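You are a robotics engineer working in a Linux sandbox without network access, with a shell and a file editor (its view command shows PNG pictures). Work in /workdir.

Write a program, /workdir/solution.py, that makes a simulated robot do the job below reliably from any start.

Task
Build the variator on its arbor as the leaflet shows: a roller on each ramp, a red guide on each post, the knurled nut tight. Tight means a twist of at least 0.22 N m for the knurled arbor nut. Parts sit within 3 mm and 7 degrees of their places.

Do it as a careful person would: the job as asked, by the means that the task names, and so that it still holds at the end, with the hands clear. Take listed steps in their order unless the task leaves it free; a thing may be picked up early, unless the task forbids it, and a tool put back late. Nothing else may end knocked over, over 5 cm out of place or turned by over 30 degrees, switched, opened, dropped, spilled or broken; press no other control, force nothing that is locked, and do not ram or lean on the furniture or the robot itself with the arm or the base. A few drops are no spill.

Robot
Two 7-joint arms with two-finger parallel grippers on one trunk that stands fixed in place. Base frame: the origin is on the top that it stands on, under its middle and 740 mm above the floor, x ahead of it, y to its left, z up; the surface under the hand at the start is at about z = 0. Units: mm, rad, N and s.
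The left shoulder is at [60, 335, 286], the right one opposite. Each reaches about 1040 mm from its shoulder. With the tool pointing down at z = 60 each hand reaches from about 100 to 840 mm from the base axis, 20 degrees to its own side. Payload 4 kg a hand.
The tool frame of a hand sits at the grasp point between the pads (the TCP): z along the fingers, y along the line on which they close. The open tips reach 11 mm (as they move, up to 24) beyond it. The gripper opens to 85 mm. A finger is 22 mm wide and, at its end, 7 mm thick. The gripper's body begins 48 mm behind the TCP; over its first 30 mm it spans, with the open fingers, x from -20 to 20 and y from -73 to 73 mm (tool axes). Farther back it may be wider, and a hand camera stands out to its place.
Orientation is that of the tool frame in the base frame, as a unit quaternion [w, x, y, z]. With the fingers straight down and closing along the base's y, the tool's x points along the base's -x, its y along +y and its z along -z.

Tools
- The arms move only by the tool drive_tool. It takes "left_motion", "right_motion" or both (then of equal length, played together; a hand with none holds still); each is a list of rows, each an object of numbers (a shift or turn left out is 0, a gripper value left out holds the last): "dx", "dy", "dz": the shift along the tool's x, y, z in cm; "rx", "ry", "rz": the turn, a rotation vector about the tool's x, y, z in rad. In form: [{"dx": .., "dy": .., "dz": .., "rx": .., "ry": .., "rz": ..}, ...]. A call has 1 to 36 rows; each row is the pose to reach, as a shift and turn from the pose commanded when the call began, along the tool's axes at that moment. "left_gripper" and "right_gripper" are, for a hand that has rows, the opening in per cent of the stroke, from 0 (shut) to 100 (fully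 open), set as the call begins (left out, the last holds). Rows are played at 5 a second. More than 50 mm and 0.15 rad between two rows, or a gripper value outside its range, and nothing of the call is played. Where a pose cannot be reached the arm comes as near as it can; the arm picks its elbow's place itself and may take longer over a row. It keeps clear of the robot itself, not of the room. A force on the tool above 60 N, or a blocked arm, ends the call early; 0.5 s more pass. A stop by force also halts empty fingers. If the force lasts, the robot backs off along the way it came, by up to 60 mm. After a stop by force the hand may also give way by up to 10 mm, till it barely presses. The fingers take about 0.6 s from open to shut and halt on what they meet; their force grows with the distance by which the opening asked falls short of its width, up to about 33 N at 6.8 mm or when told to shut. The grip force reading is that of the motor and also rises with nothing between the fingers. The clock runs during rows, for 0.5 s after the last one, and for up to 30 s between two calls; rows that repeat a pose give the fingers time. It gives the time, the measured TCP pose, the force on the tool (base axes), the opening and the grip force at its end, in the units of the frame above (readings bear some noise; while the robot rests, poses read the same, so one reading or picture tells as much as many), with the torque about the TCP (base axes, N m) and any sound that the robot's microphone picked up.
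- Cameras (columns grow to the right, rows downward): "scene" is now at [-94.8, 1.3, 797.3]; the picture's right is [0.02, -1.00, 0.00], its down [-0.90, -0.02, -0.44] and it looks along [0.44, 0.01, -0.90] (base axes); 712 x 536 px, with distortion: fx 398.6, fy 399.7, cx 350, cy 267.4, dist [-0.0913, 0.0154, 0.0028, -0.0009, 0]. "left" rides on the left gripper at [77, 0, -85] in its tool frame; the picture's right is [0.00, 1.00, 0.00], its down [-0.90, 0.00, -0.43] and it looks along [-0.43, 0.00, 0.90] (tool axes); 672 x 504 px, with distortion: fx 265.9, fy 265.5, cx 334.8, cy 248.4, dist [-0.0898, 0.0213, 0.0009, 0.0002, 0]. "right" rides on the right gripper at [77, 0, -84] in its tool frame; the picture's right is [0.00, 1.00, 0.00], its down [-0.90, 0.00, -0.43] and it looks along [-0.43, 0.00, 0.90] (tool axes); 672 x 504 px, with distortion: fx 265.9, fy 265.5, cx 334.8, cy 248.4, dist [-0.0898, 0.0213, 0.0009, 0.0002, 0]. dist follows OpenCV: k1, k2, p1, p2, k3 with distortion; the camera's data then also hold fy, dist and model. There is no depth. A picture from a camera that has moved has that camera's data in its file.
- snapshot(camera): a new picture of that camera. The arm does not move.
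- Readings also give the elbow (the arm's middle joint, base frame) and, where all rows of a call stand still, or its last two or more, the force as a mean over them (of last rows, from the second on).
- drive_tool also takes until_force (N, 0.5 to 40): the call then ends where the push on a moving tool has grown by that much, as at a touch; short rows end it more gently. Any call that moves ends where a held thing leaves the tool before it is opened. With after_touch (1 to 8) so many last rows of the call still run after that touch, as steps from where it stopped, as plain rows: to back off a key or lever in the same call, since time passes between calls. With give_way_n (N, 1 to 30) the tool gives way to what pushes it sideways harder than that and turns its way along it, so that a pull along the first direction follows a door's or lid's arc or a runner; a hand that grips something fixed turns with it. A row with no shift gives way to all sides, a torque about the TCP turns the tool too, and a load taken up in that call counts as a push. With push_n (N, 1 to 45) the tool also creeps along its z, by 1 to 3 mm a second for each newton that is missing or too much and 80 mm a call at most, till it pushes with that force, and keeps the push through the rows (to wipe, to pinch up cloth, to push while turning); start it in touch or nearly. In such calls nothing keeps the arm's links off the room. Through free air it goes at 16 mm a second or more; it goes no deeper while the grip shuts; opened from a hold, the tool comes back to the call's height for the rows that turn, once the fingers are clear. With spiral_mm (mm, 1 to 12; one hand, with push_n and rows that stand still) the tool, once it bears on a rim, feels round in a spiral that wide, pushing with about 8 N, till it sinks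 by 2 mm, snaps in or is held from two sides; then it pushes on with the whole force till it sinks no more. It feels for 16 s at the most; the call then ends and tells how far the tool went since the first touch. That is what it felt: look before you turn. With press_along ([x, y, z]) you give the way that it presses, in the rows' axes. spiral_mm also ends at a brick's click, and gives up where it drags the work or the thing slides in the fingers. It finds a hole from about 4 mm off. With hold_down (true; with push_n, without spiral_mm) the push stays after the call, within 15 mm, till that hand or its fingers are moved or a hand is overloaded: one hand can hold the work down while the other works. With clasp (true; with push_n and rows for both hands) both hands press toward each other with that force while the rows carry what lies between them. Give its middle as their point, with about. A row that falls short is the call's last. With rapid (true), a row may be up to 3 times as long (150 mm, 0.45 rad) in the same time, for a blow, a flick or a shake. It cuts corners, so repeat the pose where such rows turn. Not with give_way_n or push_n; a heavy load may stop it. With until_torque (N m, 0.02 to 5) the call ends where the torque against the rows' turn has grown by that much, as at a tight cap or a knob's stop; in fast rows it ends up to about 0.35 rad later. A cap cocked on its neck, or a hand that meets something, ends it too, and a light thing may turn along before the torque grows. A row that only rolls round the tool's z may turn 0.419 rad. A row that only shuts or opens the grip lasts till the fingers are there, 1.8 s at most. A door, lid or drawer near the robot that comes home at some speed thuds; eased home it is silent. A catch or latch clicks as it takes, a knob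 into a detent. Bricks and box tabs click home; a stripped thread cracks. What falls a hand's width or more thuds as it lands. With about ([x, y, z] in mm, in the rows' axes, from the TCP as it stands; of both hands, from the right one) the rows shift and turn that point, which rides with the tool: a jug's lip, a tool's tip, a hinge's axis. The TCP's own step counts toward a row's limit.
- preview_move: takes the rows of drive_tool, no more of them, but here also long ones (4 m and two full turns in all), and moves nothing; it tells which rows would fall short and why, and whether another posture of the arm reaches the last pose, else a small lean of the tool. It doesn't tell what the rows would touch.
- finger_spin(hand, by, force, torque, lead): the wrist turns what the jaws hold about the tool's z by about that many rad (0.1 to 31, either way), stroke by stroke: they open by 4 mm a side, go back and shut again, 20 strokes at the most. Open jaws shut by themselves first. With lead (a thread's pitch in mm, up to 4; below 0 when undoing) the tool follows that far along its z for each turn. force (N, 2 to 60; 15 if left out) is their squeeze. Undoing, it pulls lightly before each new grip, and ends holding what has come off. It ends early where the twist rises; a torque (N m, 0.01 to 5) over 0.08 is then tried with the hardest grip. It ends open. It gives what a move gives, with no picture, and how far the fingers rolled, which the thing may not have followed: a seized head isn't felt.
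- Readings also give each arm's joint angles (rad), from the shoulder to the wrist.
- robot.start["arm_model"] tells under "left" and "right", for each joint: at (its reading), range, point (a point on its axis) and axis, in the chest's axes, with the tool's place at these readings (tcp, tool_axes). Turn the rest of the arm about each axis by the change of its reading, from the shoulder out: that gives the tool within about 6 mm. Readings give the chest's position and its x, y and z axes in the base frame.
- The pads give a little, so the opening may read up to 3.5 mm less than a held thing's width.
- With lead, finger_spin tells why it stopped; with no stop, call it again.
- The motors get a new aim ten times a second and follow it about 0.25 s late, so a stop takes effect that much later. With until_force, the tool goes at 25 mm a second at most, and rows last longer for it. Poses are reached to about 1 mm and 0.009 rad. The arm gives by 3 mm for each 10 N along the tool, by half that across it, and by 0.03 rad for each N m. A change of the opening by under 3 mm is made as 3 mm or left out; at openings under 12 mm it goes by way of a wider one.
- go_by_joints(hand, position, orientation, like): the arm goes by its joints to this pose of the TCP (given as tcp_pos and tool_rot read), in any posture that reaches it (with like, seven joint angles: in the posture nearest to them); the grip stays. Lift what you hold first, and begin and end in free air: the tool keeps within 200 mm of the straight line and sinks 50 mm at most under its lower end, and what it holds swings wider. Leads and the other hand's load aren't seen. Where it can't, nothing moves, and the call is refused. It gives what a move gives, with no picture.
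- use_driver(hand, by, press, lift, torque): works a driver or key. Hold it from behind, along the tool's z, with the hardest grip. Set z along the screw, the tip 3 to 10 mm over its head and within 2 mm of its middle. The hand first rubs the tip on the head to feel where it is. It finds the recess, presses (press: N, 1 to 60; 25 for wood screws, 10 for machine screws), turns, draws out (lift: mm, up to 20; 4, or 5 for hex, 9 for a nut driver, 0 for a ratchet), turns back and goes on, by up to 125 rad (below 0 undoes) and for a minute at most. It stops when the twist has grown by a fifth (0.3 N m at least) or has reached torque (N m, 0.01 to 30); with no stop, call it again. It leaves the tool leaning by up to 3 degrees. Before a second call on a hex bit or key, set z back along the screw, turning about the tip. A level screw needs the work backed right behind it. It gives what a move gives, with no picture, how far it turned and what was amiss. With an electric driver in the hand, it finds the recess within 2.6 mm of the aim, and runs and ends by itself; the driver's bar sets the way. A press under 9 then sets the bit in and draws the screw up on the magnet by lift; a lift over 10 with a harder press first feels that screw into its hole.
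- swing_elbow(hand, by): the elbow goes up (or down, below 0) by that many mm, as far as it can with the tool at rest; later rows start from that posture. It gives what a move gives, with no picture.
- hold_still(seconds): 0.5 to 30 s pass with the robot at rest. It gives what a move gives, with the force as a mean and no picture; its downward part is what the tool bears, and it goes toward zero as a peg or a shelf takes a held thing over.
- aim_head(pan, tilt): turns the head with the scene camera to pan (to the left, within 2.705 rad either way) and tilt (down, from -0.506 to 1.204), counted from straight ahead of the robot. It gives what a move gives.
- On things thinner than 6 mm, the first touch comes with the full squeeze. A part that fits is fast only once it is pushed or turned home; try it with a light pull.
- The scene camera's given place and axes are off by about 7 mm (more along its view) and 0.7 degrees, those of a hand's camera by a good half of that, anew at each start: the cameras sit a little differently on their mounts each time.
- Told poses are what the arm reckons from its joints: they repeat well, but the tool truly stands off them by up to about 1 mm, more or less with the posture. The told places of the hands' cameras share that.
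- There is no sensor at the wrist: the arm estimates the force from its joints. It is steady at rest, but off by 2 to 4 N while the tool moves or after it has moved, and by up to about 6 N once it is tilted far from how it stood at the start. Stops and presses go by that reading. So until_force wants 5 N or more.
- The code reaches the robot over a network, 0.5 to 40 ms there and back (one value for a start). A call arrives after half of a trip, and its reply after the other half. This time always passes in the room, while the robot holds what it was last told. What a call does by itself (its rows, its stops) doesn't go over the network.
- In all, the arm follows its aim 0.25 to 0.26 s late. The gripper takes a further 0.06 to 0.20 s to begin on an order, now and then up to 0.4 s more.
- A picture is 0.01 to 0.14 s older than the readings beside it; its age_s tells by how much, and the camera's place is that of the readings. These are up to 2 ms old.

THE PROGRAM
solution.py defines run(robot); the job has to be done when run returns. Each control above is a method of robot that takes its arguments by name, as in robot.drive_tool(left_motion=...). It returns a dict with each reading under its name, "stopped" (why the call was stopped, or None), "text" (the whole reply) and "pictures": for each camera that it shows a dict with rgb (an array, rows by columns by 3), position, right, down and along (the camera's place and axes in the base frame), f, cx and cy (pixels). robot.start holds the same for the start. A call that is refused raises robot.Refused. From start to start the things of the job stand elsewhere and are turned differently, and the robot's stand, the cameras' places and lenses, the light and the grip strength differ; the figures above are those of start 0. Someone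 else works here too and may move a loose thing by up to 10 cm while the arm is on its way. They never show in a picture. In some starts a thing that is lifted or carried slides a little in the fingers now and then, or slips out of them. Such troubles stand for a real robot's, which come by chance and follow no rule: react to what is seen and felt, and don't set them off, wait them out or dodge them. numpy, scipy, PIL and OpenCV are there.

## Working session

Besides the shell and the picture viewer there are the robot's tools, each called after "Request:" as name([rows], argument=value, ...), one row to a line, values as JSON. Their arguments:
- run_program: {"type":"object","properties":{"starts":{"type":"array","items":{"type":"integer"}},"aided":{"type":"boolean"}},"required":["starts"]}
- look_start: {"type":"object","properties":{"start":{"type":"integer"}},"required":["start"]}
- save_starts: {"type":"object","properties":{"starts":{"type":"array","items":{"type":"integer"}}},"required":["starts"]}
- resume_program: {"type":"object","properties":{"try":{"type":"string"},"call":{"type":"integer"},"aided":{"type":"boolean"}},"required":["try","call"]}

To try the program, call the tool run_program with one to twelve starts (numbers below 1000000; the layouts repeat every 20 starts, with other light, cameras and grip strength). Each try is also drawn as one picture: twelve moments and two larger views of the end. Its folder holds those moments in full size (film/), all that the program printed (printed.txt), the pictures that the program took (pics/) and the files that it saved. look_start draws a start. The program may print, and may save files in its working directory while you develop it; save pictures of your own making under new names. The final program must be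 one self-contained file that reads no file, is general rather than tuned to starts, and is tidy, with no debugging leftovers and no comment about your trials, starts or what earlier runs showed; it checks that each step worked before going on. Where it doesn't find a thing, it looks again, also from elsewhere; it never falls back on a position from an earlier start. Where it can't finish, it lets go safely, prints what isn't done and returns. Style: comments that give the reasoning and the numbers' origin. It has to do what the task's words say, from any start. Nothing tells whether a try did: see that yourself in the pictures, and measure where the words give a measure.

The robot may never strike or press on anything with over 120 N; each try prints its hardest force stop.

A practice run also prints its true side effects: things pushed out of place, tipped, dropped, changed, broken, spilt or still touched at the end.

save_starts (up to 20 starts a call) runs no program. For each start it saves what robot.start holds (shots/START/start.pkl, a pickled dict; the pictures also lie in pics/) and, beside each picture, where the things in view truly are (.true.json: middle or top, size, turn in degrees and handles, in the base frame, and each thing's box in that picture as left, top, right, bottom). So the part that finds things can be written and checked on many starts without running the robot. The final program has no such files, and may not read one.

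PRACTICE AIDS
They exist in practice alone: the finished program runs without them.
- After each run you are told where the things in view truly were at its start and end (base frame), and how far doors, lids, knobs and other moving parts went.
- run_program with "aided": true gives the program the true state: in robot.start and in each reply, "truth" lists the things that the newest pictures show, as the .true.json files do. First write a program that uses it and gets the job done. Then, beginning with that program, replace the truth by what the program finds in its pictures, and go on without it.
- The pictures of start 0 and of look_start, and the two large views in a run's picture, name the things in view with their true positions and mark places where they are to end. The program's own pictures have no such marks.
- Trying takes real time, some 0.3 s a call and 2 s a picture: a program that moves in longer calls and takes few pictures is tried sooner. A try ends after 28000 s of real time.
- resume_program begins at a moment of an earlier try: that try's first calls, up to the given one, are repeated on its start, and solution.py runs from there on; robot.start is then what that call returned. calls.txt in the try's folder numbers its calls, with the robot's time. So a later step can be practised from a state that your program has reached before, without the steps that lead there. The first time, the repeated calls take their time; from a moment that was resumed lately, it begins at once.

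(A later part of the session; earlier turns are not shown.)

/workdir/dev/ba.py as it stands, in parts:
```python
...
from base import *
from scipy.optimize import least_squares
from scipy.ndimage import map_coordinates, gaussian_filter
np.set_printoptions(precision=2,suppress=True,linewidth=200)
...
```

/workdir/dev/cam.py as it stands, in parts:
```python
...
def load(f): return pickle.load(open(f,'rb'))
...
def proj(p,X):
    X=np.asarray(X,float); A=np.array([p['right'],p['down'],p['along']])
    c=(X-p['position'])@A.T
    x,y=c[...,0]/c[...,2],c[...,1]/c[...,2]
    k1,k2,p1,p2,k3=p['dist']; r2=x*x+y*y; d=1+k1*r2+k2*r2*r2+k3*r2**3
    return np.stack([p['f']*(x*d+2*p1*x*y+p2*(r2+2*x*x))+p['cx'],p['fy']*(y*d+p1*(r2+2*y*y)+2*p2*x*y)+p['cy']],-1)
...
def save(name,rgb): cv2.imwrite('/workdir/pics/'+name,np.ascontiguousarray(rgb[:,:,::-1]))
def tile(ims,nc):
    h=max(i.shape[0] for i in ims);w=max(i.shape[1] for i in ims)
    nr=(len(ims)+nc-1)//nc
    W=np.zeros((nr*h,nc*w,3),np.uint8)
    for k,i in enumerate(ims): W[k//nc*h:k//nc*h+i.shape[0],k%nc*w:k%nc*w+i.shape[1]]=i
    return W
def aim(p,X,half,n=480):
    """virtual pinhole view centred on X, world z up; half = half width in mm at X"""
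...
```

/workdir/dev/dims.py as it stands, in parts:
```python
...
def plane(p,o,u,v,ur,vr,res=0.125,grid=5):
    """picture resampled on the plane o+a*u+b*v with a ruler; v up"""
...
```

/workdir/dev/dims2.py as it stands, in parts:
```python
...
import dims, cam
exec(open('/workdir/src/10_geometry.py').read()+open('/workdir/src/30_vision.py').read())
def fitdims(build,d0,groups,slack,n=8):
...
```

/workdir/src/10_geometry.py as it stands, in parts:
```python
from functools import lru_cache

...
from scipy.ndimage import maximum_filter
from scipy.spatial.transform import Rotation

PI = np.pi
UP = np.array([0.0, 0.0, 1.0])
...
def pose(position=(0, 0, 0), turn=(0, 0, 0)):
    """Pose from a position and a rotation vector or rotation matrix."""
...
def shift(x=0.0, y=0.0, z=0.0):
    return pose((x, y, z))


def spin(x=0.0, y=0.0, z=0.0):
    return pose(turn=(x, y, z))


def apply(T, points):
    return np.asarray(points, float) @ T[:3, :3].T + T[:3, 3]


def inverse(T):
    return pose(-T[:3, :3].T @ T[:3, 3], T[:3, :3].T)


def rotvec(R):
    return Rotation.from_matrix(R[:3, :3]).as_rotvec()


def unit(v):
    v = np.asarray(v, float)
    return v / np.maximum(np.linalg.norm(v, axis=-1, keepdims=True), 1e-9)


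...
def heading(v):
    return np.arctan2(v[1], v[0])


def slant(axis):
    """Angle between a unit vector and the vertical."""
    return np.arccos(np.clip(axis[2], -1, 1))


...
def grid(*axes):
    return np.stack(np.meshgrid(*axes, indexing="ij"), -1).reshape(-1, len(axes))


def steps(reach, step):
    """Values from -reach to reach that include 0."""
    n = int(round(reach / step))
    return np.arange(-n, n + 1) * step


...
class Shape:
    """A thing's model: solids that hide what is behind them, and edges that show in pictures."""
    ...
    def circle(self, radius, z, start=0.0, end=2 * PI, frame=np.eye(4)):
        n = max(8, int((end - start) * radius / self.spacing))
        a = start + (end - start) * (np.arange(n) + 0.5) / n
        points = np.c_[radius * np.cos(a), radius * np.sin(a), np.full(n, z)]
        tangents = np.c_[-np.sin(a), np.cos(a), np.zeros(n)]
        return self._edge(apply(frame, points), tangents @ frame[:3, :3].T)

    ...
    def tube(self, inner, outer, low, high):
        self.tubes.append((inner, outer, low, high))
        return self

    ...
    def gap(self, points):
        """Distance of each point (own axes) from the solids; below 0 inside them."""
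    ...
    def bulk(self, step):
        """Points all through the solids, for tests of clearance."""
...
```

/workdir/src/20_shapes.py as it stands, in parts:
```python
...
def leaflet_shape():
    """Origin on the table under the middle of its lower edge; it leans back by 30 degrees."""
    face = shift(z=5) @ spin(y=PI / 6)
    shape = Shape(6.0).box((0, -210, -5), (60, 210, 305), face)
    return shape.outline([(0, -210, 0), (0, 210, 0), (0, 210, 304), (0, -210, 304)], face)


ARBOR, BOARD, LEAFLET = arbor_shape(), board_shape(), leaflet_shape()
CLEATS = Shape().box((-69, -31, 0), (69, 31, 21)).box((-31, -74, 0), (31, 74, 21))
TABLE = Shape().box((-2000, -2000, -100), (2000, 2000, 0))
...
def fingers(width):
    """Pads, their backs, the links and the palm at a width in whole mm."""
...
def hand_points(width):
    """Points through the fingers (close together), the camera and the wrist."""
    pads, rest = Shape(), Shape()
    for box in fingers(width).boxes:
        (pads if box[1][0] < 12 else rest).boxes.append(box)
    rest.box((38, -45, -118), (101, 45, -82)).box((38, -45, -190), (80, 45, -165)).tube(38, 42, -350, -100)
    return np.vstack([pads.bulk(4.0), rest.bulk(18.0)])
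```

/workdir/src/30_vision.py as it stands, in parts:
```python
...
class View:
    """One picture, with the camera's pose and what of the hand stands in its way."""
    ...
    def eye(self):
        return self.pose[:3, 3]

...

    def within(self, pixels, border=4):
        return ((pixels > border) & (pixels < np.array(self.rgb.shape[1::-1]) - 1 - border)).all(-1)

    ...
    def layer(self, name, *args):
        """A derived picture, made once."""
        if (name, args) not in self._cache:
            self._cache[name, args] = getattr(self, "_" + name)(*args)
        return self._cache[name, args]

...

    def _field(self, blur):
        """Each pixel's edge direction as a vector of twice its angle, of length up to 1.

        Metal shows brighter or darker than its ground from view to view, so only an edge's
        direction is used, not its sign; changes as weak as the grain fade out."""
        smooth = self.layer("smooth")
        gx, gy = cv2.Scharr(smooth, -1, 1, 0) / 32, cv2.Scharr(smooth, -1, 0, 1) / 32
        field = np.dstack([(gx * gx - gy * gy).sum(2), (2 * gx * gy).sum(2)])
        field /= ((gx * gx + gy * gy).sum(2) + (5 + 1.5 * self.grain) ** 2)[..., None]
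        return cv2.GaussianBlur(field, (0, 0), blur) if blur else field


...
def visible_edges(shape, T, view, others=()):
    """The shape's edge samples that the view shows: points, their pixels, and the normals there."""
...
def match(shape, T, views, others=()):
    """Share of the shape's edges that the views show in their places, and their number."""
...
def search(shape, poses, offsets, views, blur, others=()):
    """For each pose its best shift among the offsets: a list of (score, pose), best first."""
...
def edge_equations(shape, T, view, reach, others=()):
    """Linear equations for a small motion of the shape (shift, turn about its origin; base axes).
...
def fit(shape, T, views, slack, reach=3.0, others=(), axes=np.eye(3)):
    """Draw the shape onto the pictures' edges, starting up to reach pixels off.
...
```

```bash
cd /workdir && cat > src/40_arm.py <<'E'


# ---------------------------------------------------------------- the arms

class Miss(Exception):
    """A step did not work; the work is looked at anew and the step is tried again."""


UPPER_ARM, FOREARM, WRIST = 420.8, 314.4, 309.5     # link lengths, from the arm model's joints
OUTWARD = spin(x=PI)                                # fingers down, camera on the far side
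ROW_MM, ROW_RAD = 40.0, 0.125                       # a little under the limits of a row


def blend(A, B, share):
    """The pose that lies this share of the way from A to B."""
    return pose(A[:3, 3] + share * (B[:3, 3] - A[:3, 3]),
                pose(turn=share * rotvec(B @ inverse(A)))[:3, :3] @ A[:3, :3])


def differ(A, B):
    """Distance and angle between two poses."""
    return np.linalg.norm(A[:3, 3] - B[:3, 3]), np.linalg.norm(rotvec(B @ inverse(A)))


class Arm:
    """One arm with its gripper and camera."""

    def __init__(self, robot, name):
        self.robot, self.name = robot, name
        foot, shoulder = robot.start["arm_model"][name]["point"][:2]
        self.shoulder = np.array([foot[0], foot[1], shoulder[2]]) + robot.start["chest position"]
        self.side = np.sign(self.shoulder[1])
        self.fix = np.eye(4)        # from the camera's told pose to its true one
        self.load = None            # the part in the fingers
        self.grip = None            # the tool's pose in that part's axes
        self.read(robot.start)

    def read(self, reply):
        w, *xyz = reply[self.name + "_tool_rot"]
        self.tcp = pose(reply[self.name + "_tcp_pos"], Rotation.from_quat([*xyz, w]).as_matrix())
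        self.aim = self.tcp         # the commanded pose, which rows count from
        self.width = reply[self.name + "_width"]
        self.force = np.array(reply[self.name + "_force"])
        return reply

    def look(self):
        hand = [(fingers(int(round(self.width))), self.tcp)]
        return View(self.robot.snapshot(camera=self.name)["pictures"][self.name], self.fix, hand)

    # -- reach

    def strain(self, T):
        """How awkward each of an array of tool poses is; infinite where it is out of reach.

        The joints are worked out for an elbow that stays up. Where they near their ends the arm
        swings its elbow low instead, and nothing keeps that off the table."""
        z, y = T[:, :3, 2], T[:, :3, 1]
        wrist = T[:, :3, 3] - WRIST * z - self.shoulder
        span, along = np.linalg.norm(wrist, axis=1), unit(wrist)
        level = unit(np.cross(UP, along))
        dip = np.arccos(np.clip((FOREARM ** 2 + span ** 2 - UPPER_ARM ** 2) / (2 * FOREARM * span), -1, 1))
        fore = along * np.cos(dip)[:, None] - np.cross(along, level) * np.sin(dip)[:, None]
        hinge = unit(np.cross(fore, z))
        bend = np.arccos(np.clip((fore * z).sum(1), -1, 1))
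        twist = np.arccos(np.clip((level * hinge).sum(1), -1, 1))
        roll = np.arccos(np.clip(-(hinge * y).sum(1), -1, 1))
        inward = -self.side * np.arctan2(wrist[:, 1], wrist[:, 0])
        # Each is a share of its range: 0 in the middle, 1 at either end.
        shares = np.abs([(span - 490) / 230, (bend - 1.07) / 0.88, twist / 1.9, roll / 2.45,
                         (inward - 0.1) / 1.5, np.minimum(np.hypot(*wrist[:, :2].T) - 400, 0) / 190])
        return np.where(shares.max(0) < 1, (shares ** 6).sum(0) + 0.1 * shares[3] ** 2, np.inf)

    def facing(self, point, roll=0.0, lean=(0.0, 0.0)):
        """Tool pose at a point. Roll and lean count from the arm's own direction to that point."""
        return (pose(point) @ spin(z=heading(point - self.shoulder)) @ spin(*lean)
                @ OUTWARD @ spin(z=roll))

    def polar(self, T):
        """A pose as the wrist's bearing and distance, the TCP's height, the lean and the roll.

        Paths that are even in these go round the arm's foot and never wind up the last joint."""
        wrist = T[:3, 3] - WRIST * T[:3, 2] - self.shoulder
        R = spin(z=-heading(wrist)) @ T
        lean = unit(np.cross(-UP, R[:3, 2])) * slant(-R[:3, 2])
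        roll = heading((OUTWARD @ spin(*-lean) @ R)[:3, 0])
        return np.array([heading(wrist), np.hypot(*wrist[:2]), T[2, 3], *lean[:2], roll])

    def unpolar(self, values):
        bearing, distance, height, lean_x, lean_y, roll = values
        T = spin(z=bearing) @ shift(distance) @ spin(lean_x, lean_y) @ OUTWARD @ spin(z=roll) @ shift(z=WRIST)
        return shift(*self.shoulder[:2], height - T[2, 3]) @ T

    # -- motion

    def rows(self, poses):
        back = inverse(self.aim)
        names = ("dx", "dy", "dz", "rx", "ry", "rz")
        return {self.name + "_motion": [dict(zip(names, np.r_[S[:3, 3] / 10, rotvec(S)].tolist()))
                                        for S in back @ np.array(poses)]}

    def drive(self, poses, width=None, free=True, **how):
        """Play poses as rows, and tell why the call was stopped, if it was."""
        order = self.rows(poses)
        if width is not None:
            order[self.name + "_gripper"] = float(np.clip(width / 0.85, 0, 100))
        way = differ(self.aim, poses[-1])[0]
        stopped = self.read(self.robot.drive_tool(**order, **how))["stopped"]
        if not stopped:
            # The commanded pose is not told. It is reckoned along, and in free air drawn toward the
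            # reading: only a little after short moves, since the joints stick by up to a millimetre.
            self.aim = blend(poses[-1], self.tcp, free * min(0.8, 0.15 + way / 300))
        return stopped

    def follow(self, path, width=None, pace=1.0):
        """Go along path(0..1) in free air, starting and stopping gently."""
        shares = np.linspace(0, 1, 41)
        poses = [path(s) for s in shares]
        effort = np.cumsum([0] + [np.max(np.divide(differ(a, b), (ROW_MM, ROW_RAD))) / pace + 1e-6
                                  for a, b in zip(poses, poses[1:])])
        # Calls of at most 20 full rows stay under half a turn, where a rotation vector would flip.
        calls = int(np.ceil(effort[-1] / 20))
        count = int(effort[-1] / calls) + 3
        speed = np.minimum(np.minimum(np.arange(1, count + 1), np.arange(count, 0, -1)), 2.0)
        for call in range(calls):
            marks = (call + np.cumsum(speed) / speed.sum()) * effort[-1] / calls
            poses = [path(s) for s in np.interp(marks, effort, shares)]
            stopped = self.drive(poses, width)
            if stopped or differ(self.tcp, poses[-1])[0] > 8:
                raise Miss(f"the {self.name} arm was held up: {stopped or 'out of reach'}")

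    def move(self, goal, width=None, pace=1.0):
        start = self.aim
        self.follow(lambda s: blend(start, goal, s), width, pace)

    def allowed(self, poses):
        """Whether the robot itself finds all these poses in reach and clear of its own body."""
        return not any("fall short" in key for key in self.robot.preview_move(**self.rows(poses)))

    def feel(self, goal, force, step):
        """Go straight to goal in rows of this step; tell whether a touch ended it before."""
        while True:
            start = self.aim
            count = max(1, int(np.ceil(differ(start, goal)[0] / step)))
            poses = [blend(start, goal, (k + 1) / count) for k in range(min(count, 36))]
            stopped = self.drive(poses, free=False, until_force=force)
            if stopped or count <= 36:
                return bool(stopped)

    def jaws(self, width):
        self.drive([self.aim], width, free=False)
E
cat > src/50_bench.py <<'E'


# ---------------------------------------------------------------- the bench

class Bench:
    """What is known of the work place: the fixtures and the parts."""

    def __init__(self, arms):
        self.arbor = None
        self.parts = []
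        # The robot's trunk and the arms' feet, with room for their bulges.
        self.body = [(Shape().tube(0, 55, 0, 800), np.eye(4))]
        self.body += [(Shape().tube(0, 48, 0, 340), pose([*arm.shoulder[:2], 0])) for arm in arms]
        self.floors = [(TABLE, np.eye(4))]
        self.fixtures = []

    def floor(self, points):
        """Height of the table or the board under points."""
        (low, high, _), T = BOARD.boxes[0], self.floors[-1][1]
        p = apply(inverse(T), points)[..., :2]
        return T[2, 3] + BOARD_TOP * ((p > low[:2]) & (p < high[:2])).all(-1)

    def solids(self, but=None):
        """(shape, pose) of all that stands on the table or the board, but for one part."""
        return self.body + self.fixtures + [(part.kind.shape, part.pose) for part in self.parts
                                            if part is not but and part.pose is not None]

    def room(self, points, solids):
        """Least distance of the points from these solids; 30 mm stands for any more."""
        least = 30.0
        for shape, T in solids:
            own = apply(inverse(T), points)
            low, high = shape.bounds
            near = own[((own > low - least) & (own < high + least)).all(1)]
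            if len(near):
                least = min(least, shape.gap(near).min())
        return least

    def freedom(self, arm, T, width):
        """Room round the hand at a pose, and round what it holds."""
        points = hand_points(int(round(width)))
        if arm.load:
            points = np.vstack([points, apply(inverse(arm.grip), arm.load.kind.cloud)])
        return self.room(apply(T, points), self.floors + self.solids(arm.load))

    def route(self, arm, goal, width):
        """The lowest arch from the arm's pose to goal that is in reach and clear, or None."""
        a, b = arm.polar(arm.aim), arm.polar(goal)
        ends = np.array([self.freedom(arm, T, width) for T in (arm.aim, goal)])
        shares = np.linspace(0, 1, int(np.clip(np.abs((b - a) / (0.05, 20, 20, 0.1, 0.1, 0.2)).max(), 5, 35)) + 1)
        for rise, ease in grid([0, 25, 60, 110, 170], [0, 1]):
            def path(s):
                values = a + (b - a) * s * s * (3 - 2 * s)
                arch = np.sin(PI * s)
                values[2] += rise * arch
                values[1] += ease * arch * (np.clip(values[1], 380, 600) - values[1])
                return arm.unpolar(values)
            poses = np.array([path(s) for s in shares[1:]])
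            # The arm lags and cuts corners, so it keeps 18 mm off things, except near the ends.
            ways = np.linalg.norm(poses[:, None, :3, 3] - [arm.aim[:3, 3], goal[:3, 3]], axis=2)
            needs = np.minimum((ends + 0.15 * ways).min(1), 19) - 1
            if (np.isfinite(arm.strain(poses[len(poses) // 4:])).all()
                    and all(self.freedom(arm, T, width) > need for T, need in zip(poses, needs))
                    and arm.allowed(poses)):
                return path
        return None

    def travel(self, arm, goal, width=None):
        path = self.route(arm, goal, max(arm.width, width or 0))
        if path is None:
            raise Miss(f"no clear way for the {arm.name} arm")
        arm.follow(path, width)

    def park(self, arm):
        """Out to its own side, where it is clear of the work and out of the pictures."""
        self.travel(arm, arm.facing(arm.shoulder + (250, arm.side * 250, 0)))


# ---------------------------------------------------------------- the arbor and the cameras

def blobs(mask, least=4):
    """Middles of a mask's patches in pixels, the largest first."""
    _, _, stats, middles = cv2.connectedComponentsWithStats(mask.astype(np.uint8))
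    return [middles[k] for k in np.argsort(-stats[:, 4]) if k and stats[k, 4] >= least]


def find_arbor(view):
    """The arbor's pose in a picture from the head, or None. Its base is the one large blue thing."""
    best, found = 0.2, None
    for pixel in blobs(view.layer("colour", "blue") > 0.5, 150)[:4]:
        x, y, _ = view.onto(pixel, 28)
        poses = [pose((x, y, 0), (0, 0, yaw)) for yaw in steps(0.7, 0.05)]
        T = search(ARBOR, poses, grid(steps(24, 2), steps(24, 2), [0]), [view], 1.0)[0][1]
        T = fit(ARBOR, T, [view], (5, 5, 0, 0, 0, 0.05))
        score = match(ARBOR, T, [view])[0]
        if score > best:
            best, found = score, T
    return found


def find_leaflet(view, arbor):
    """The leaflet's pose in a picture from the head; it stands somewhere behind the board."""
    poses = [arbor @ pose((x, y, 0), (0, 0, yaw))
             for x, y, yaw in grid(np.arange(120, 260, 20), steps(200, 40), steps(0.2, 0.04))]
    T = search(LEAFLET, poses, grid(steps(10, 3.3), steps(20, 4), [0]), [view], 1.5)[0][1]
    return fit(LEAFLET, T, [view], (10, 10, 0, 0, 0, 0.03), 4)


# Roll, lean and the arbor's place in tool axes for the views that measure a hand camera's mount.
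# Rolls show its place across the tool, leans its place along it, and offsets how it is turned.
MOUNT_VIEWS = [(0.0, (0, 0), (45, 0, 150)), (0.0, (0, 0), (40, 95, 125)), (0.0, (0, 0), (40, -95, 125)),
               (0.9, (0.3, 0), (55, 0, 125)), (1.9, (0, 0), (25, 30, 135)), (0.4, (0, 0.35), (60, -30, 125)),
               (-0.9, (-0.3, 0), (55, 0, 125)), (-1.9, (0, 0), (25, -30, 135))]


def calibrate(bench, arm):
    """Measure the camera's mount and the arbor's pose together. Gives the views.

    The told mount is off by up to 7 mm, and the guides have half a millimetre of play."""
    sights, arbor = [], bench.arbor

    def misfit(p):
        fix, T = pose(p[:3], p[3:6]), pose(p[6:9], (0, 0, p[9]))
        errors = [p[:6] / (4, 4, 6, 0.01, 0.01, 0.01), p[8:9] / 0.7]
        for view, seen, weight in sights:
            due = view.pose @ inverse(view.told @ fix) @ T
            errors.append(weight @ np.r_[due[:3, 3] - seen[:3, 3], rotvec(due @ inverse(seen))])
        return np.concatenate(errors)

    for roll, lean, place in MOUNT_VIEWS:
        try:
            bench.travel(arm, arm.facing(apply(arbor, (0, 0, 28)), roll, lean) @ shift(*np.negative(place)), 85)
        except Miss:
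            continue
        view = arm.look()
        reach = 12 if sights else 36
        seen = search(ARBOR, [arbor @ spin(z=yaw) for yaw in steps(0.04, 0.02)],
                      grid(steps(reach, 1.5), steps(reach, 1.5), [0]), [view], 1.5)[0][1]
        for pixels in (6, 2):
            seen = fit(ARBOR, seen, [view], (10, 10, 10, 0.03, 0.03, 0.03), pixels)
        if match(ARBOR, seen, [view])[0] < 0.35:
            continue
        rows, _, weights = edge_equations(ARBOR, seen, view, 1.5)
        # A view errs by its edges (a pixel each) and by the arm's own pose (0.3 mm, 2 mrad).
        doubt = np.linalg.inv(rows.T * weights @ rows) + np.diag(np.repeat([0.3, 0.002], 3) ** 2)
        sights.append((view, seen, np.linalg.cholesky(np.linalg.inv(doubt)).T))
        p = least_squares(misfit, np.r_[np.zeros(6), arbor[:3, 3], heading(arbor[:3, 0])],
                          x_scale="jac", loss="soft_l1").x
        arm.fix, arbor = pose(p[:3], p[3:6]), pose(p[6:9], (0, 0, p[9]))
    if len(sights) < 4:
        raise Miss(f"the {arm.name} camera did not see the arbor well enough")
    for view, _, _ in sights:
        view.pose = view.told @ arm.fix
    arm.arbor = arbor
    return [view for view, _, _ in sights]
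E
python - <<'E'
s=open('/workdir/src/10_geometry.py').read()
s=s.replace("from functools import lru_cache","from functools import cached_property, lru_cache")
s=s.replace("from scipy.spatial.transform","from scipy.optimize import least_squares\nfrom scipy.spatial.transform")
s+='''
    @cached_property
    def bounds(self):
        cloud = self.bulk(max(10.0, max((high - low).max() / 8 for low, high, _ in self.boxes) if self.boxes else 0))
        return cloud.min(0) - 1, cloud.max(0) + 1
'''
open('/workdir/src/10_geometry.py','w').write(s)
s=open('/workdir/src/30_vision.py').read()
s=s.replace('''    def within(self''','''    def ray(self, pixel):
        flat = (np.reshape(pixel, (1, 1, 2)) - self.middle) / self.focal
        return unit(self.pose[:3, :3] @ [*cv2.undistortPoints(flat, np.eye(3), np.array(self.lens, float))[0, 0], 1])

    def onto(self, pixel, height):
        """Where a pixel's ray meets a level plane."""
        ray = self.ray(pixel)
        return self.eye + ray * (height - self.eye[2]) / ray[2]

    def within(self''')
s=s.replace('''    def _field(self, blur):''','''    def _colour(self, name):
        """How surely each pixel has this colour, 0 to 1. Ratios of channels hold in light and shade.

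        The limits lie halfway between the coloured parts and the wood, whatever the colour cast."""
        red, green, blue = np.log(self.layer("smooth") + 8).transpose(2, 0, 1)
        excess = {"red": red - green - 0.43, "yellow": green - blue - 0.52, "blue": blue - green - 0.07}[name]
        return np.clip(0.5 + excess / 0.2, 0, 1)

    def _field(self, blur):''')
open('/workdir/src/30_vision.py','w').write(s)
E
cat > build.py <<'E'
import sys,glob
s=''.join(open(f).read() for f in sorted(glob.glob('/workdir/src/*.py')))
for t in sys.argv[1:]: s+='\n\n'+open(f'/workdir/dev/{t}.py').read()
open('/workdir/solution.py','w').write(s)
compile(s,'solution.py','exec'); print(len(s.splitlines()),'lines')
E
cat > dev/rec.py <<'E'
# ---- development only: records every call for replay
import pickle as _pk, time as _tm, traceback as _tb
np.set_printoptions(precision=2,suppress=True,linewidth=200)
class _Rec:
    def __init__(s,robot):
        s._r=robot; s.start=robot.start; s.Refused=robot.Refused; s.f=open('rec.pkl','wb'); s.n=0; s.last=robot.start; s.truth={}
        s._put('start',{},robot.start)
    def _put(s,name,kw,r):
        r=dict(r)
        if r.get('pictures'):
            r['pictures']={c:{**p,'rgb':cv2.imencode('.png',np.ascontiguousarray(p['rgb']),[cv2.IMWRITE_PNG_COMPRESSION,1])[1]} for c,p in r['pictures'].items()}
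        _pk.dump((name,kw,r),s.f); s.f.flush()
    def __getattr__(s,name):
        def call(**kw):
            try: r=getattr(s._r,name)(**kw)
            except s.Refused as e:
                s._put(name,kw,{'refused':str(e)}); s.n+=1; _log('REFUSED',name,str(e)[:200]); raise
            s._put(name,kw,r); s.n+=1
            if 'time_s' in r: s.last=r
            if r.get('stopped'): _log('   stop:',name,str(r['stopped'])[:160])
            return r
        return call
_lf=None; _R=None
def _log(*a):
    global _lf
    if _lf is None: _lf=open('log.txt','w')
    print(f'[{_R.n if _R else 0} {_R.last["time_s"] if _R else 0:.0f}s]',*a,file=_lf,flush=True)
E
cat > dev/lib.py <<'E'
import sys,glob,pickle,json; sys.path.insert(0,'/workdir/dev')
import cam
exec(compile(''.join(open(f).read() for f in sorted(glob.glob('/workdir/src/*.py'))),'src','exec'))
np.set_printoptions(precision=2,suppress=True,linewidth=200)
def records(run):
    out=[]
    with open(f'{run}/rec.pkl','rb') as f:
        while True:
            try: out.append(pickle.load(f))
            except EOFError: return out
def unpack(p): return {**p,'rgb':cv2.imdecode(p['rgb'],cv2.IMREAD_COLOR)}
def asdict(v): return dict(position=v.eye,right=v.pose[:3,0],down=v.pose[:3,1],along=v.pose[:3,2],f=v.focal[0],fy=v.focal[1],cx=v.middle[0],cy=v.middle[1],dist=v.lens,rgb=v.rgb)
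def overlay(things,v,c,half,n=360,others=()):
    q=cam.aim(asdict(v),c,half,n);im=q['rgb']
    for shape,T in things:
        pts=visible_edges(shape,T,v,others)[0]
        if len(pts):
            for u in cam.proj(q,pts): cv2.circle(im,tuple(int(round(a*16)) for a in u),12,(0,255,0),-1,cv2.LINE_AA,4)
    return im
def full(things,v):
    im=v.rgb.copy()
    for shape,T in things:
        for u in visible_edges(shape,T,v)[1]: im[int(round(u[1])),int(round(u[0]))]=(0,255,0)
    return im
def truth0(s): return json.load(open(f'/workdir/shots/{s%20}/pics/000_scene.true.json'))['things']
E
cat > /tmp/t1.py <<'E'
exec(open('/workdir/dev/lib.py').read())
import time
for s in range(20):
    d=pickle.load(open(f'/workdir/shots/{s}/start.pkl','rb'));v=View(d['pictures']['scene']);T=truth0(s)
    w=[t for t in T if 'washer' in t['name']][0]['centre'];l=[t for t in T if 'leaflet' in t['name']][0]
    t=time.time();A=find_arbor(v);t1=time.time();L=find_leaflet(v,A)
    print(s,A[:2,3]-[w[0]-75,w[1]+275],'%.3f %.2f'%(heading(A[:3,0]),match(ARBOR,A,[v])[0]),L[:2,3]-l['centre'][:2],'%.1f %.2f'%(np.degrees(heading(L[:3,0]))-90-l['yaw'],match(LEAFLET,L,[v])[0]),'%.1f %.1f'%(t1-t,time.time()-t1))
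E
python /tmp/t1.py
```

```text
0 [ -5.31 -14.21] 0.013 0.78 [-103.25  -13.53] 1.2 0.51 0.7 0.7
1 [-16.24  -9.88] 0.007 0.77 [-115.74  -11.73] 1.2 0.68 1.2 0.7
2 [-7.39 10.16] 0.007 0.83 [-104.47   11.84] 1.0 0.86 0.9 0.8
3 [-8.74  9.07] 0.006 0.67 [-126.13   -1.51] -0.9 0.66 1.4 0.9Traceback (most recent call last):
  File "/tmp/t1.py", line 5, in <module>
    w=[t for t in T if 'washer' in t['name']][0]['centre'];l=[t for t in T if 'leaflet' in t['name']][0]
                                                             ~~~~~~~~~~~~~~~~~~~~~~~~~~~~~~~~~~~~~~~~^^^
IndexError: list index out of range
```

```bash
cd /workdir && cat > /tmp/t1.py <<'E'
exec(open('/workdir/dev/lib.py').read())
import time
ims=[]
for s in range(20):
    d=pickle.load(open(f'/workdir/shots/{s}/start.pkl','rb'));v=View(d['pictures']['scene']);T=truth0(s)
    w=[t for t in T if 'washer' in t['name']][0]['centre']
    l=[t for c in ('scene','left','right') for t in json.load(open(f'/workdir/shots/{s}/pics/000_{c}.true.json'))['things'] if 'leaflet' in t['name']]
    A=find_arbor(v);L=find_leaflet(v,A);e=A[:2,3]-[w[0]-75,w[1]+275]
    print(s,e,'%.3f %.2f'%(heading(A[:3,0]),match(ARBOR,A,[v])[0]),(L[:2,3]-l[0]['centre'][:2]-e,round(np.degrees(heading(L[:3,0]))-90-l[0]['yaw'],1)) if l else None,'%.2f'%match(LEAFLET,L,[v])[0])
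    if s in(0,3,4,7): ims.append(cv2.resize(full([(ARBOR,A),(LEAFLET,L),(BOARD,A)],v)[20:340,130:570],None,fx=1.6,fy=1.6))
cam.save('a.png',cam.tile(ims,2))
E
python /tmp/t1.py
```

```text
0 [ -5.31 -14.21] 0.013 0.78 (array([-97.94,   0.67]), np.float64(1.2)) 0.51
1 [-16.24  -9.88] 0.007 0.77 (array([-99.49,  -1.85]), np.float64(1.2)) 0.68
2 [-7.39 10.16] 0.007 0.83 (array([-97.08,   1.67]), np.float64(1.0)) 0.86
3 [-8.74  9.07] 0.006 0.67 (array([-117.39,  -10.58]), np.float64(-0.9)) 0.66
4 [7.5  0.26] -0.006 0.81 None 0.83
5 [-1.11 -0.75] 0.009 0.82 (array([-94.95,   1.22]), np.float64(0.1)) 0.74
6 [ -1.82 -12.91] 0.003 0.77 (array([-87.78, -10.07]), np.float64(2.5)) 0.64
7 [ 1.38 -6.81] -0.009 0.77 (array([-102.61,    7.68]), np.float64(-4.3)) 0.49
8 [-11.76  12.46] 0.003 0.84 (array([-99.92,   1.5 ]), np.float64(-0.1)) 0.85
9 [7.75 4.55] 0.004 0.78 (array([-99.44,   3.36]), np.float64(-0.7)) 0.74
10 [-18.13  -2.92] 0.010 0.77 (array([-98.  ,   1.04]), np.float64(1.3)) 0.68
11 [-4.15  1.27] -0.012 0.78 (array([-96.41,  -3.1 ]), np.float64(-0.7)) 0.75
12 [-15.62  -2.05] 0.003 0.78 (array([-106.14,    1.06]), np.float64(-3.0)) 0.57
13 [14.03  6.82] 0.003 0.80 (array([-95.52,  -1.55]), np.float64(-0.0)) 0.76
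14 [ 3.85 -5.62] 0.001 0.77 (array([-96.91,   3.99]), np.float64(-0.1)) 0.80Traceback (most recent call last):
  File "/tmp/t1.py", line 8, in <module>
    A=find_arbor(v);L=find_leaflet(v,A);e=A[:2,3]-[w[0]-75,w[1]+275]
                      ~~~~~~~~~~~~^^^^^
  File "src", line 743, in find_leaflet
ValueError: matmul: Input operand 0 does not have enough dimensions (has 0, gufunc core with signature (n?,k),(k,m?)->(n?,m?) requires 1)
```

View /workdir/pics/a.png

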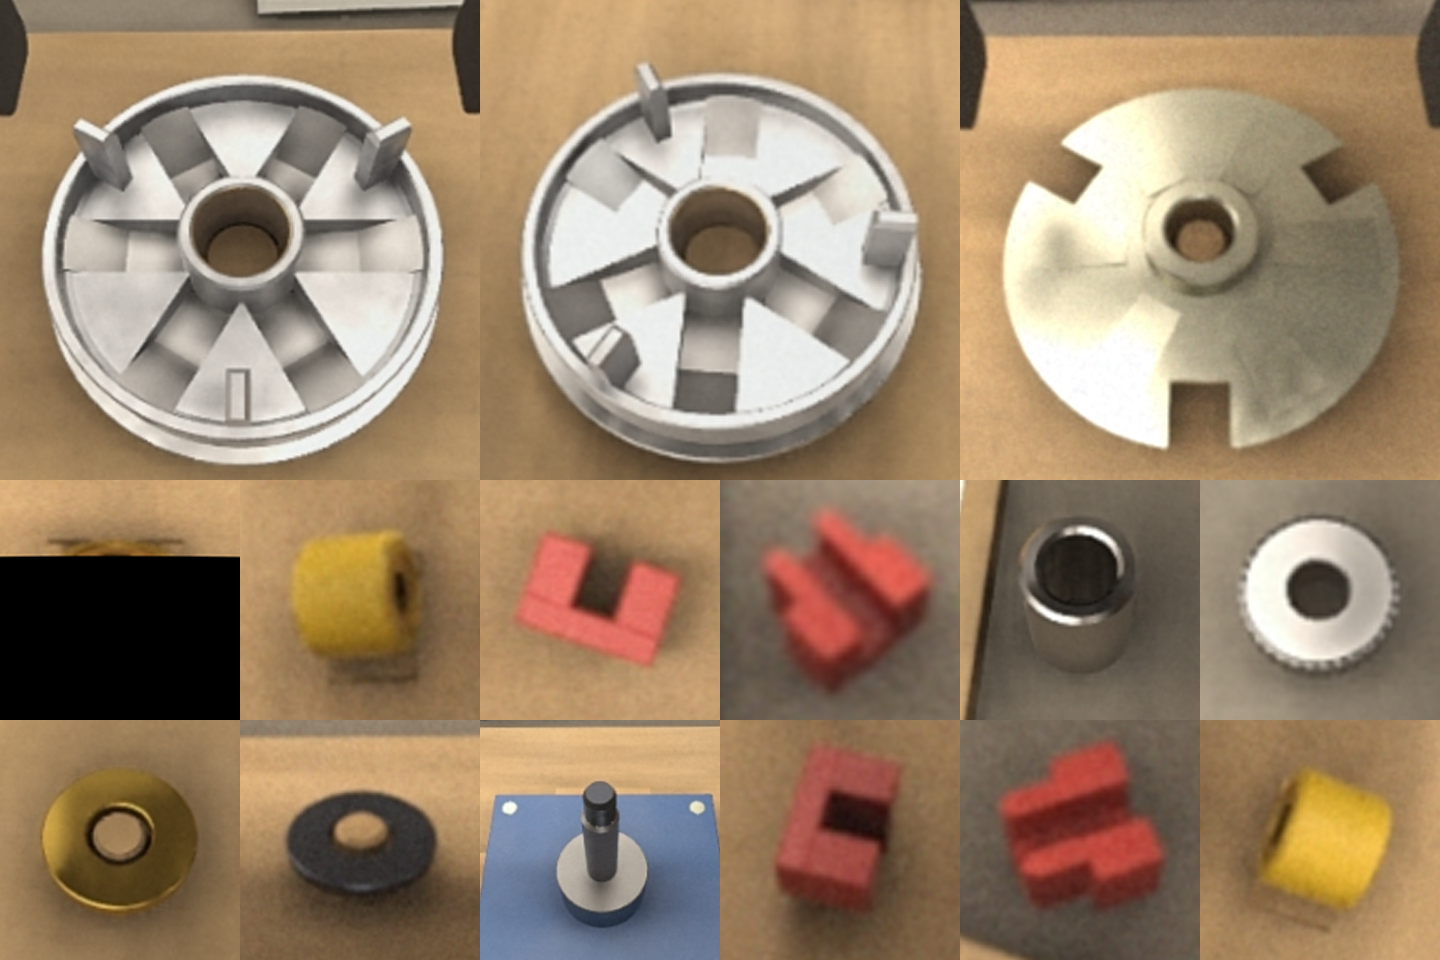

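```bash
cd /workdir && cat > /tmp/t2.py <<'E'
exec(open('/workdir/dev/lib.py').read())
ims=[]
for s in (15,3,6,7):
    d=pickle.load(open(f'/workdir/shots/{s}/start.pkl','rb'));v=View(d['pictures']['scene'])
    A=find_arbor(v)
    im=v.rgb.copy()
    if A is None:
        m=v.layer('colour','blue')>.5; print(m.sum(),blobs(m,150)[:5]); im[m]=(255,0,255)
    else: im=full([(ARBOR,A),(LEAFLET,find_leaflet(v,A)),(BOARD,A)],v)
    ims.append(cv2.resize(im[20:340,130:570],None,fx=1.4,fy=1.4))
cam.save('a.png',cam.tile(ims,2))
E
python /tmp/t2.py
```

```text
77791 [array([636.48, 240.73]), array([113.83, 163.54]), array([368.64, 463.85]), array([286.99,  67.46]), array([501.28,  75.37])]
```

View /workdir/pics/a.png

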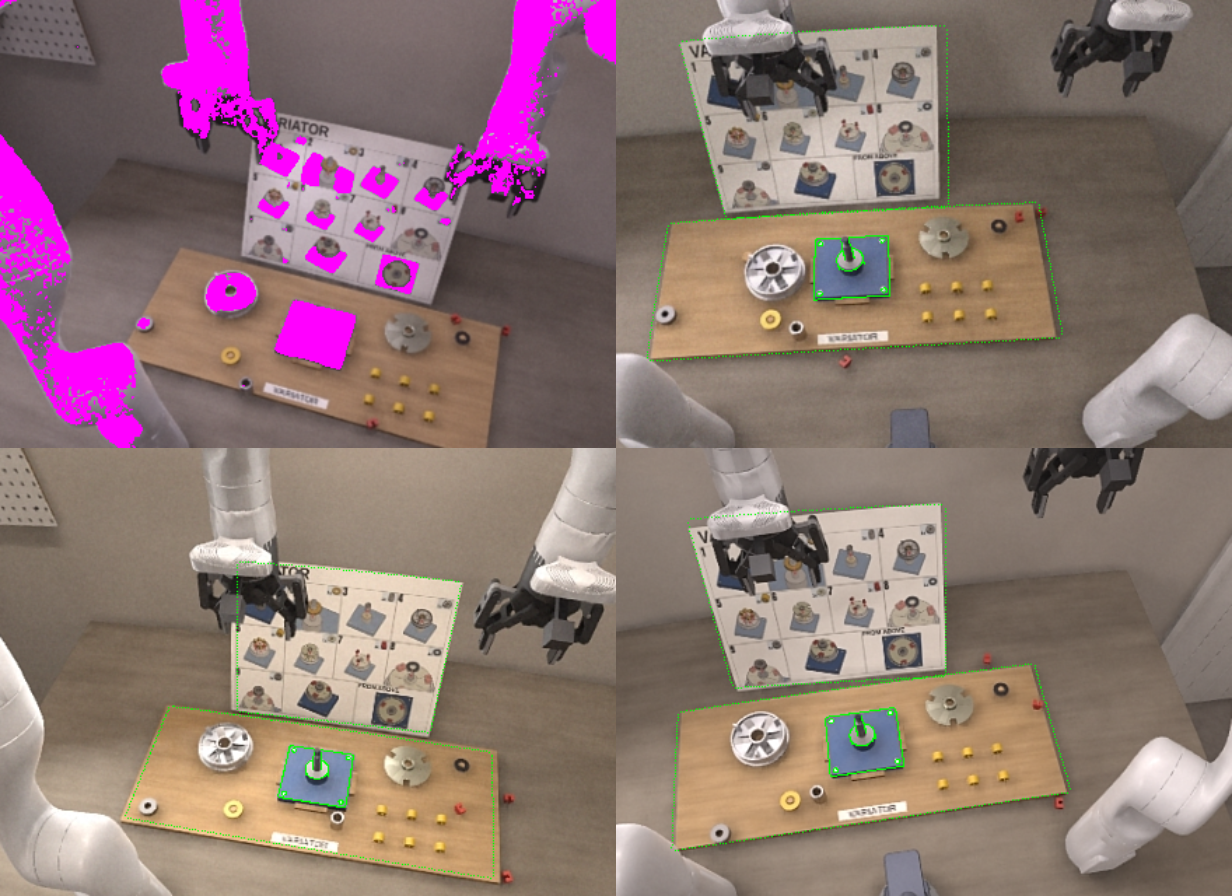

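```bash
cd /workdir && python - <<'E'
s=open('/workdir/src/30_vision.py').read()
old=s[s.index('    def _colour(self, name):'):s.index('    def _field(self, blur):')]
new='''    def _colour(self, name):
        """How surely each pixel has this colour, 0 to 1. Ratios of channels hold in light and shade.

        The limits for red and yellow lie halfway between those parts and the wood. The blue is
        so dull that a colour cast can mimic it, so it counts from the picture's usual colour."""
        red, green, blue = np.log(self.layer("smooth") + 8).transpose(2, 0, 1)
        excess = {"red": red - green - 0.43, "yellow": green - blue - 0.52,
                  "blue": blue - green - np.median(blue - green) - 0.22}[name]
        return np.clip(0.5 + excess / 0.2, 0, 1)

'''
s=s.replace(old,new)
open('/workdir/src/30_vision.py','w').write(s)
s=open('/workdir/src/50_bench.py').read()
old=s[s.index('def find_arbor(view):'):s.index('# Roll, lean and the arbor')]
new='''def find_arbor(view):
    """The arbor's pose in a picture from the head, or None. Its base is the one large blue thing."""
    best, found = 0.45, None
    for pixel in blobs(view.layer("colour", "blue") > 0.5, 300)[:8]:
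        x, y, _ = view.onto(pixel, 28)
        poses = [pose((x, y, 0), (0, 0, yaw)) for yaw in steps(0.7, 0.05)]
        T = search(ARBOR, poses, grid(steps(24, 2), steps(24, 2), [0]), [view], 1.0)[0][1]
        T = fit(ARBOR, T, [view], (5, 5, 0, 0, 0, 0.05))
        score = match(ARBOR, T, [view])[0]
        if score > best:
            best, found = score, T
    return found


def find_leaflet(view, arbor):
    """The leaflet's pose in the arbor's axes, from a picture from the head.

    That camera's told pose is rough, so the board's outline serves as the ruler."""
    board = fit(BOARD, arbor, [view], (3, 3, 15, 0.01, 0.01, 0.02), 6)
    poses = [board @ pose((x, y, 0), (0, 0, yaw))
             for x, y, yaw in grid(np.arange(120, 260, 20), steps(200, 40), steps(0.2, 0.04))]
    found = search(LEAFLET, poses, grid(steps(10, 3.3), steps(20, 4), [0]), [view], 1.5)[:8]
    found = [fit(LEAFLET, T, [view], (10, 10, 1, 0.005, 0.01, 0.03), 4) for _, T in found]
    return inverse(board) @ max(found, key=lambda T: match(LEAFLET, T, [view])[0])


'''
s=s.replace(old,new)
open('/workdir/src/50_bench.py','w').write(s)
E
cat > /tmp/t1.py <<'E'
exec(open('/workdir/dev/lib.py').read())
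for s in range(20):
    d=pickle.load(open(f'/workdir/shots/{s}/start.pkl','rb'));v=View(d['pictures']['scene']);T=truth0(s)
    w=[t for t in T if 'washer' in t['name']][0]['centre'];a=np.array([w[0]-75,w[1]+275])
    l=[t for c in ('scene','left','right') for t in json.load(open(f'/workdir/shots/{s}/pics/000_{c}.true.json'))['things'] if 'leaflet' in t['name']]
    A=find_arbor(v);L=find_leaflet(v,A)
    print(s,A[:2,3]-a,'%.2f'%(match(ARBOR,A,[v])[0]),L[:3,3],*((L[:2,3]+a-l[0]['centre'][:2],round(np.degrees(heading(L[:3,0]))-90-l[0]['yaw'],1)) if l else ()))
E
python /tmp/t1.py
```

```text
0 [ -4.4  -14.13] 0.78 [154.4  -24.06  -4.16] [-94.6   -3.06] -0.0
1 [-16.23  -9.88] 0.77 [158.12   8.56  -3.2 ] [-95.88  -2.44] 0.3
2 [-7.38 10.16] 0.83 [158.61 -38.27  -4.59] [-94.39   0.73] 0.4
3 [-8.83  9.06] 0.67 [154.15  40.82  -3.96] [-95.85  -2.18] -0.4
4 [7.5  0.25] 0.81 [152.35 -68.05  -4.34]
5 [-1.11 -0.75] 0.82 [163.55  32.42  -3.86] [-95.45   1.42] -0.5
6 [ -1.81 -12.91] 0.77 [144.28   0.06  -3.59] [-95.72   0.06] -0.1
7 [ 1.47 -6.8 ] 0.77 [157.86  29.45  -4.23] [-95.14   2.45] -0.1
8 [-11.76  12.46] 0.84 [144.15  -0.61  -4.13] [-95.85  -0.61] -0.1
9 [7.75 4.55] 0.78 [156.43  54.59  -2.87] [-96.57   0.59] -0.7
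10 [-18.13  -2.92] 0.77 [153.62   4.15  -3.52] [-95.38  -0.85] 0.3
11 [-4.14  1.27] 0.78 [146.86  20.17  -3.74] [-96.14   0.17] -0.2
12 [-15.53  -2.04] 0.78 [148.49  58.69  -3.7 ] [-94.51   0.69] -0.5
13 [14.03  6.82] 0.80 [147.82 -56.32  -3.84] [-96.18   0.68] -0.6
14 [ 3.86 -5.61] 0.77 [153.53  43.08  -3.56] [-95.47   3.08] -0.7
15 [-1.04  4.2 ] 0.73 [149.51   5.03  -3.74] [-95.49   0.03] 0.0
16 [-1.4  -8.58] 0.73 [163.16  37.17  -3.92]
17 [13.7  3.8] 0.74 [152.86 -11.94  -3.87] [-95.14  -0.94] 0.0
18 [-5.04  7.75] 0.78 [162.88 -41.55  -4.39] [-95.12   1.45] -0.3
19 [-0.36 -0.22] 0.80 [161.81  -9.77  -3.93] [-95.19   0.23] 0.1
```

```bash
cd /workdir && sed -i 's/face = shift(z=5) @ spin(y=PI \/ 6)/face = shift(z=0.5) @ spin(y=PI \/ 6)/; s/box((0, -210, -5), (60, 210, 305), face)/box((0, -210, 0), (60, 210, 305), face)/; s/(0, 210, 304), (0, -210, 304)/(0, 210, 305), (0, -210, 305)/' src/20_shapes.py && cat > dev/p_survey.py <<'E'
SURVEY=[(-1.2,300),(-0.72,430),(-0.35,300),(0.05,430),(0.55,320)]
def run(robot):
    global _R
    robot=_R=_Rec(robot)
    arms=[Arm(robot,n) for n in ('left','right')]
    bench=Bench(arms)
    view=View(robot.start['pictures']['scene'])
    A=find_arbor(view);L=find_leaflet(view,A)
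    def settle(A):
        bench.arbor=A;bench.floors=[(TABLE,np.eye(4)),(BOARD,A)];bench.fixtures=[(ARBOR,A),(CLEATS,A),(LEAFLET,A@L)]
    settle(A)
    state={}
    bench.park(arms[1])
    for arm in arms:
        n0=robot.n
        calibrate(bench,arm);settle(arm.arbor)
        _log(arm.name,'fix',arm.fix[:3,3],rotvec(arm.fix)*100,'arbor',arm.arbor[:3,3],heading(arm.arbor[:3,0])*100)
        n1=robot.n
        for az,r in SURVEY:
            try:
                bench.travel(arm,arm.facing(np.r_[arm.shoulder[:2]+r*np.array([np.cos(az),arm.side*np.sin(az)]),220]))
                arm.look()
            except Miss as e: _log('miss',az,r,e)
        state[arm.name]=(arm.fix,arm.arbor,n0,n1,robot.n)
        bench.park(arm)
    state['leaflet']=L
    _pk.dump(state,open('state.pkl','wb'))
    print(open('log.txt').read())
E
python build.py rec p_survey
```

```text
860 lines
```

Request:
run_program(starts=[2,9])

```text
start 2: the program crashed; ended at 2 s after 10 calls; force stops 0; side effects: none; picture: runs/007_start2/film.png
truly, at the start (base frame, mm): brass spacer middle [265.0, 280.0, 23.0], turned -90.0 degrees; drive boss middle [179.0, 144.0, 12.0], turned 86.0 degrees; variator pulley middle [395.0, 330.0, 33.0], turned -90.0 degrees; roller weight middle [255.0, 10.0, 21.0], turned -90.0 degrees; roller weight middle [255.0, -45.0, 21.0], turned -90.0 degrees; roller weight middle [255.0, -100.0, 21.0], turned -90.0 degrees; roller weight middle [310.0, 10.0, 21.0], turned -90.0 degrees; roller weight middle [310.0, -45.0, 21.0], turned -90.0 degrees; roller weight middle [310.0, -100.0, 21.0], turned -90.0 degrees; ramp plate middle [415.0, -30.0, 26.0], turned -90.0 degrees; slide guide middle [283.0, -197.0, 21.0], turned -130.0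 degrees; slide guide middle [341.0, -197.0, 21.0], turned 125.0 degrees; slide guide middle [489.0, -135.0, 21.0], turned 136.0 degrees; arbor washer middle [435.0, -135.0, 22.0], turned -90.0 degrees; knurled arbor nut middle [199.0, 415.0, 14.0], turned 25.0 degrees; variator leaflet middle [613.0, 101.0, 133.0], turned -91.0 degrees
truly, at the end (base frame, mm): brass spacer middle [265.0, 280.0, 23.0], turned -90.0 degrees; drive boss middle [179.0, 144.0, 12.0], turned 86.0 degrees; variator pulley middle [395.0, 330.0, 33.0], turned -90.0 degrees; roller weight middle [255.0, 10.0, 21.0], turned -90.0 degrees; roller weight middle [255.0, -45.0, 21.0], turned -90.0 degrees; roller weight middle [255.0, -100.0, 21.0], turned -90.0 degrees; roller weight middle [310.0, 10.0, 21.0], turned -90.0 degrees; roller weight middle [310.0, -45.0, 21.0], turned -90.0 degrees; roller weight middle [310.0, -100.0, 21.0], turned -90.0 degrees; ramp plate middle [415.0, -30.0, 26.0], turned -90.0 degrees; slide guide middle [283.0, -197.0, 21.0], turned -130.0 degrees; slide guide middle [341.0, -197.0, 21.0], turned 125.0 degrees; slide guide middle [489.0, -135.0, 21.0], turned 136.0 degrees; arbor washer middle [435.0, -135.0, 22.0], turned -90.0 degrees; knurled arbor nut middle [199.0, 415.0, 14.0], turned 25.0 degrees; variator leaflet middle [613.0, 101.0, 133.0], turned -91.0 degrees
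Traceback (most recent call last):
  File "solution.py", line 845, in run
    bench.park(arms[1])
    ~~~~~~~~~~^^^^^^^^^
  File "solution.py", line 718, in park
    self.travel(arm, arm.facing(arm.shoulder + (250, arm.side * 250, 0)))
    ~~~~~~~~~~~^^^^^^^^^^^^^^^^^^^^^^^^^^^^^^^^^^^^^^^^^^^^^^^^^^^^^^^^^^
  File "solution.py", line 713, in travel
    raise Miss(f"no clear way for the {arm.name} arm")
<run_path>.Miss: no clear way for the right arm

start 9: the program crashed; ended at 2 s after 10 calls; force stops 0; side effects: none; picture: runs/007_start9/film.png
truly, at the start (base frame, mm): brass spacer middle [215.0, 230.0, 23.0], turned -90.0 degrees; drive boss middle [128.0, 295.0, 12.0], turned -91.0 degrees; variator pulley middle [345.0, 280.0, 33.0], turned -90.0 degrees; roller weight middle [205.0, -40.0, 21.0], turned -90.0 degrees; roller weight middle [205.0, -95.0, 21.0], turned -90.0 degrees; roller weight middle [205.0, -150.0, 21.0], turned -90.0 degrees; roller weight middle [260.0, -40.0, 21.0], turned -90.0 degrees; roller weight middle [260.0, -95.0, 21.0], turned -90.0 degrees; roller weight middle [260.0, -150.0, 21.0], turned -90.0 degrees; ramp plate middle [365.0, -80.0, 26.0], turned -90.0 degrees; slide guide middle [175.0, -8.0, 21.0], turned -81.0 degrees; slide guide middle [288.0, -278.0, 9.0], turned 92.0 degrees; slide guide middle [337.0, -175.0, 21.0], turned -151.0 degrees; arbor washer middle [385.0, -185.0, 22.0], turned -90.0 degrees; knurled arbor nut middle [137.0, 338.0, 8.0], turned -175.0 degrees; variator leaflet middle [563.0, 144.0, 133.0], turned -90.0 degrees
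truly, at the end (base frame, mm): brass spacer middle [215.0, 230.0, 23.0], turned -90.0 degrees; drive boss middle [128.0, 295.0, 12.0], turned -91.0 degrees; variator pulley middle [345.0, 280.0, 33.0], turned -90.0 degrees; roller weight middle [205.0, -40.0, 21.0], turned -90.0 degrees; roller weight middle [205.0, -95.0, 21.0], turned -90.0 degrees; roller weight middle [205.0, -150.0, 21.0], turned -90.0 degrees; roller weight middle [260.0, -40.0, 21.0], turned -90.0 degrees; roller weight middle [260.0, -95.0, 21.0], turned -90.0 degrees; roller weight middle [260.0, -150.0, 21.0], turned -90.0 degrees; ramp plate middle [365.0, -80.0, 26.0], turned -90.0 degrees; slide guide middle [175.0, -8.0, 21.0], turned -81.0 degrees; slide guide middle [288.0, -278.0, 9.0], turned 92.0 degrees; slide guide middle [337.0, -175.0, 21.0], turned -151.0 degrees; arbor washer middle [385.0, -185.0, 22.0], turned -90.0 degrees; knurled arbor nut middle [137.0, 338.0, 8.0], turned -175.0 degrees; variator leaflet middle [563.0, 144.0, 133.0], turned -90.0 degrees
Traceback (most recent call last):
  File "solution.py", line 845, in run
    bench.park(arms[1])
    ~~~~~~~~~~^^^^^^^^^
  File "solution.py", line 718, in park
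    self.travel(arm, arm.facing(arm.shoulder + (250, arm.side * 250, 0)))
    ~~~~~~~~~~~^^^^^^^^^^^^^^^^^^^^^^^^^^^^^^^^^^^^^^^^^^^^^^^^^^^^^^^^^^
  File "solution.py", line 713, in travel
    raise Miss(f"no clear way for the {arm.name} arm")
<run_path>.Miss: no clear way for the right arm
```

```bash
cd /workdir && python - <<'E'
exec(open('/workdir/dev/lib.py').read())
R=records('runs/007_start2')
print(R[1][0],{k:v for k,v in R[1][2].items()})
E
```

```text
preview_move {'stopped': None, 'text': 'right hand would fall short: row 18, 19, 20, 21, 22, 23, 24, 25 (row 18: joint 6, 7 at its end (1 is at the shoulder); short by 10.0 mm and 2.461 rad; another posture of the arm reaches the last pose)', 'right hand would fall short': 'row 18, 19, 20, 21, 22, 23, 24, 25 (row 18: joint 6, 7 at its end (1 is at the shoulder); short by 10.0 mm and 2.461 rad; another posture of the arm reaches the last pose)', 'pictures': {}}
```

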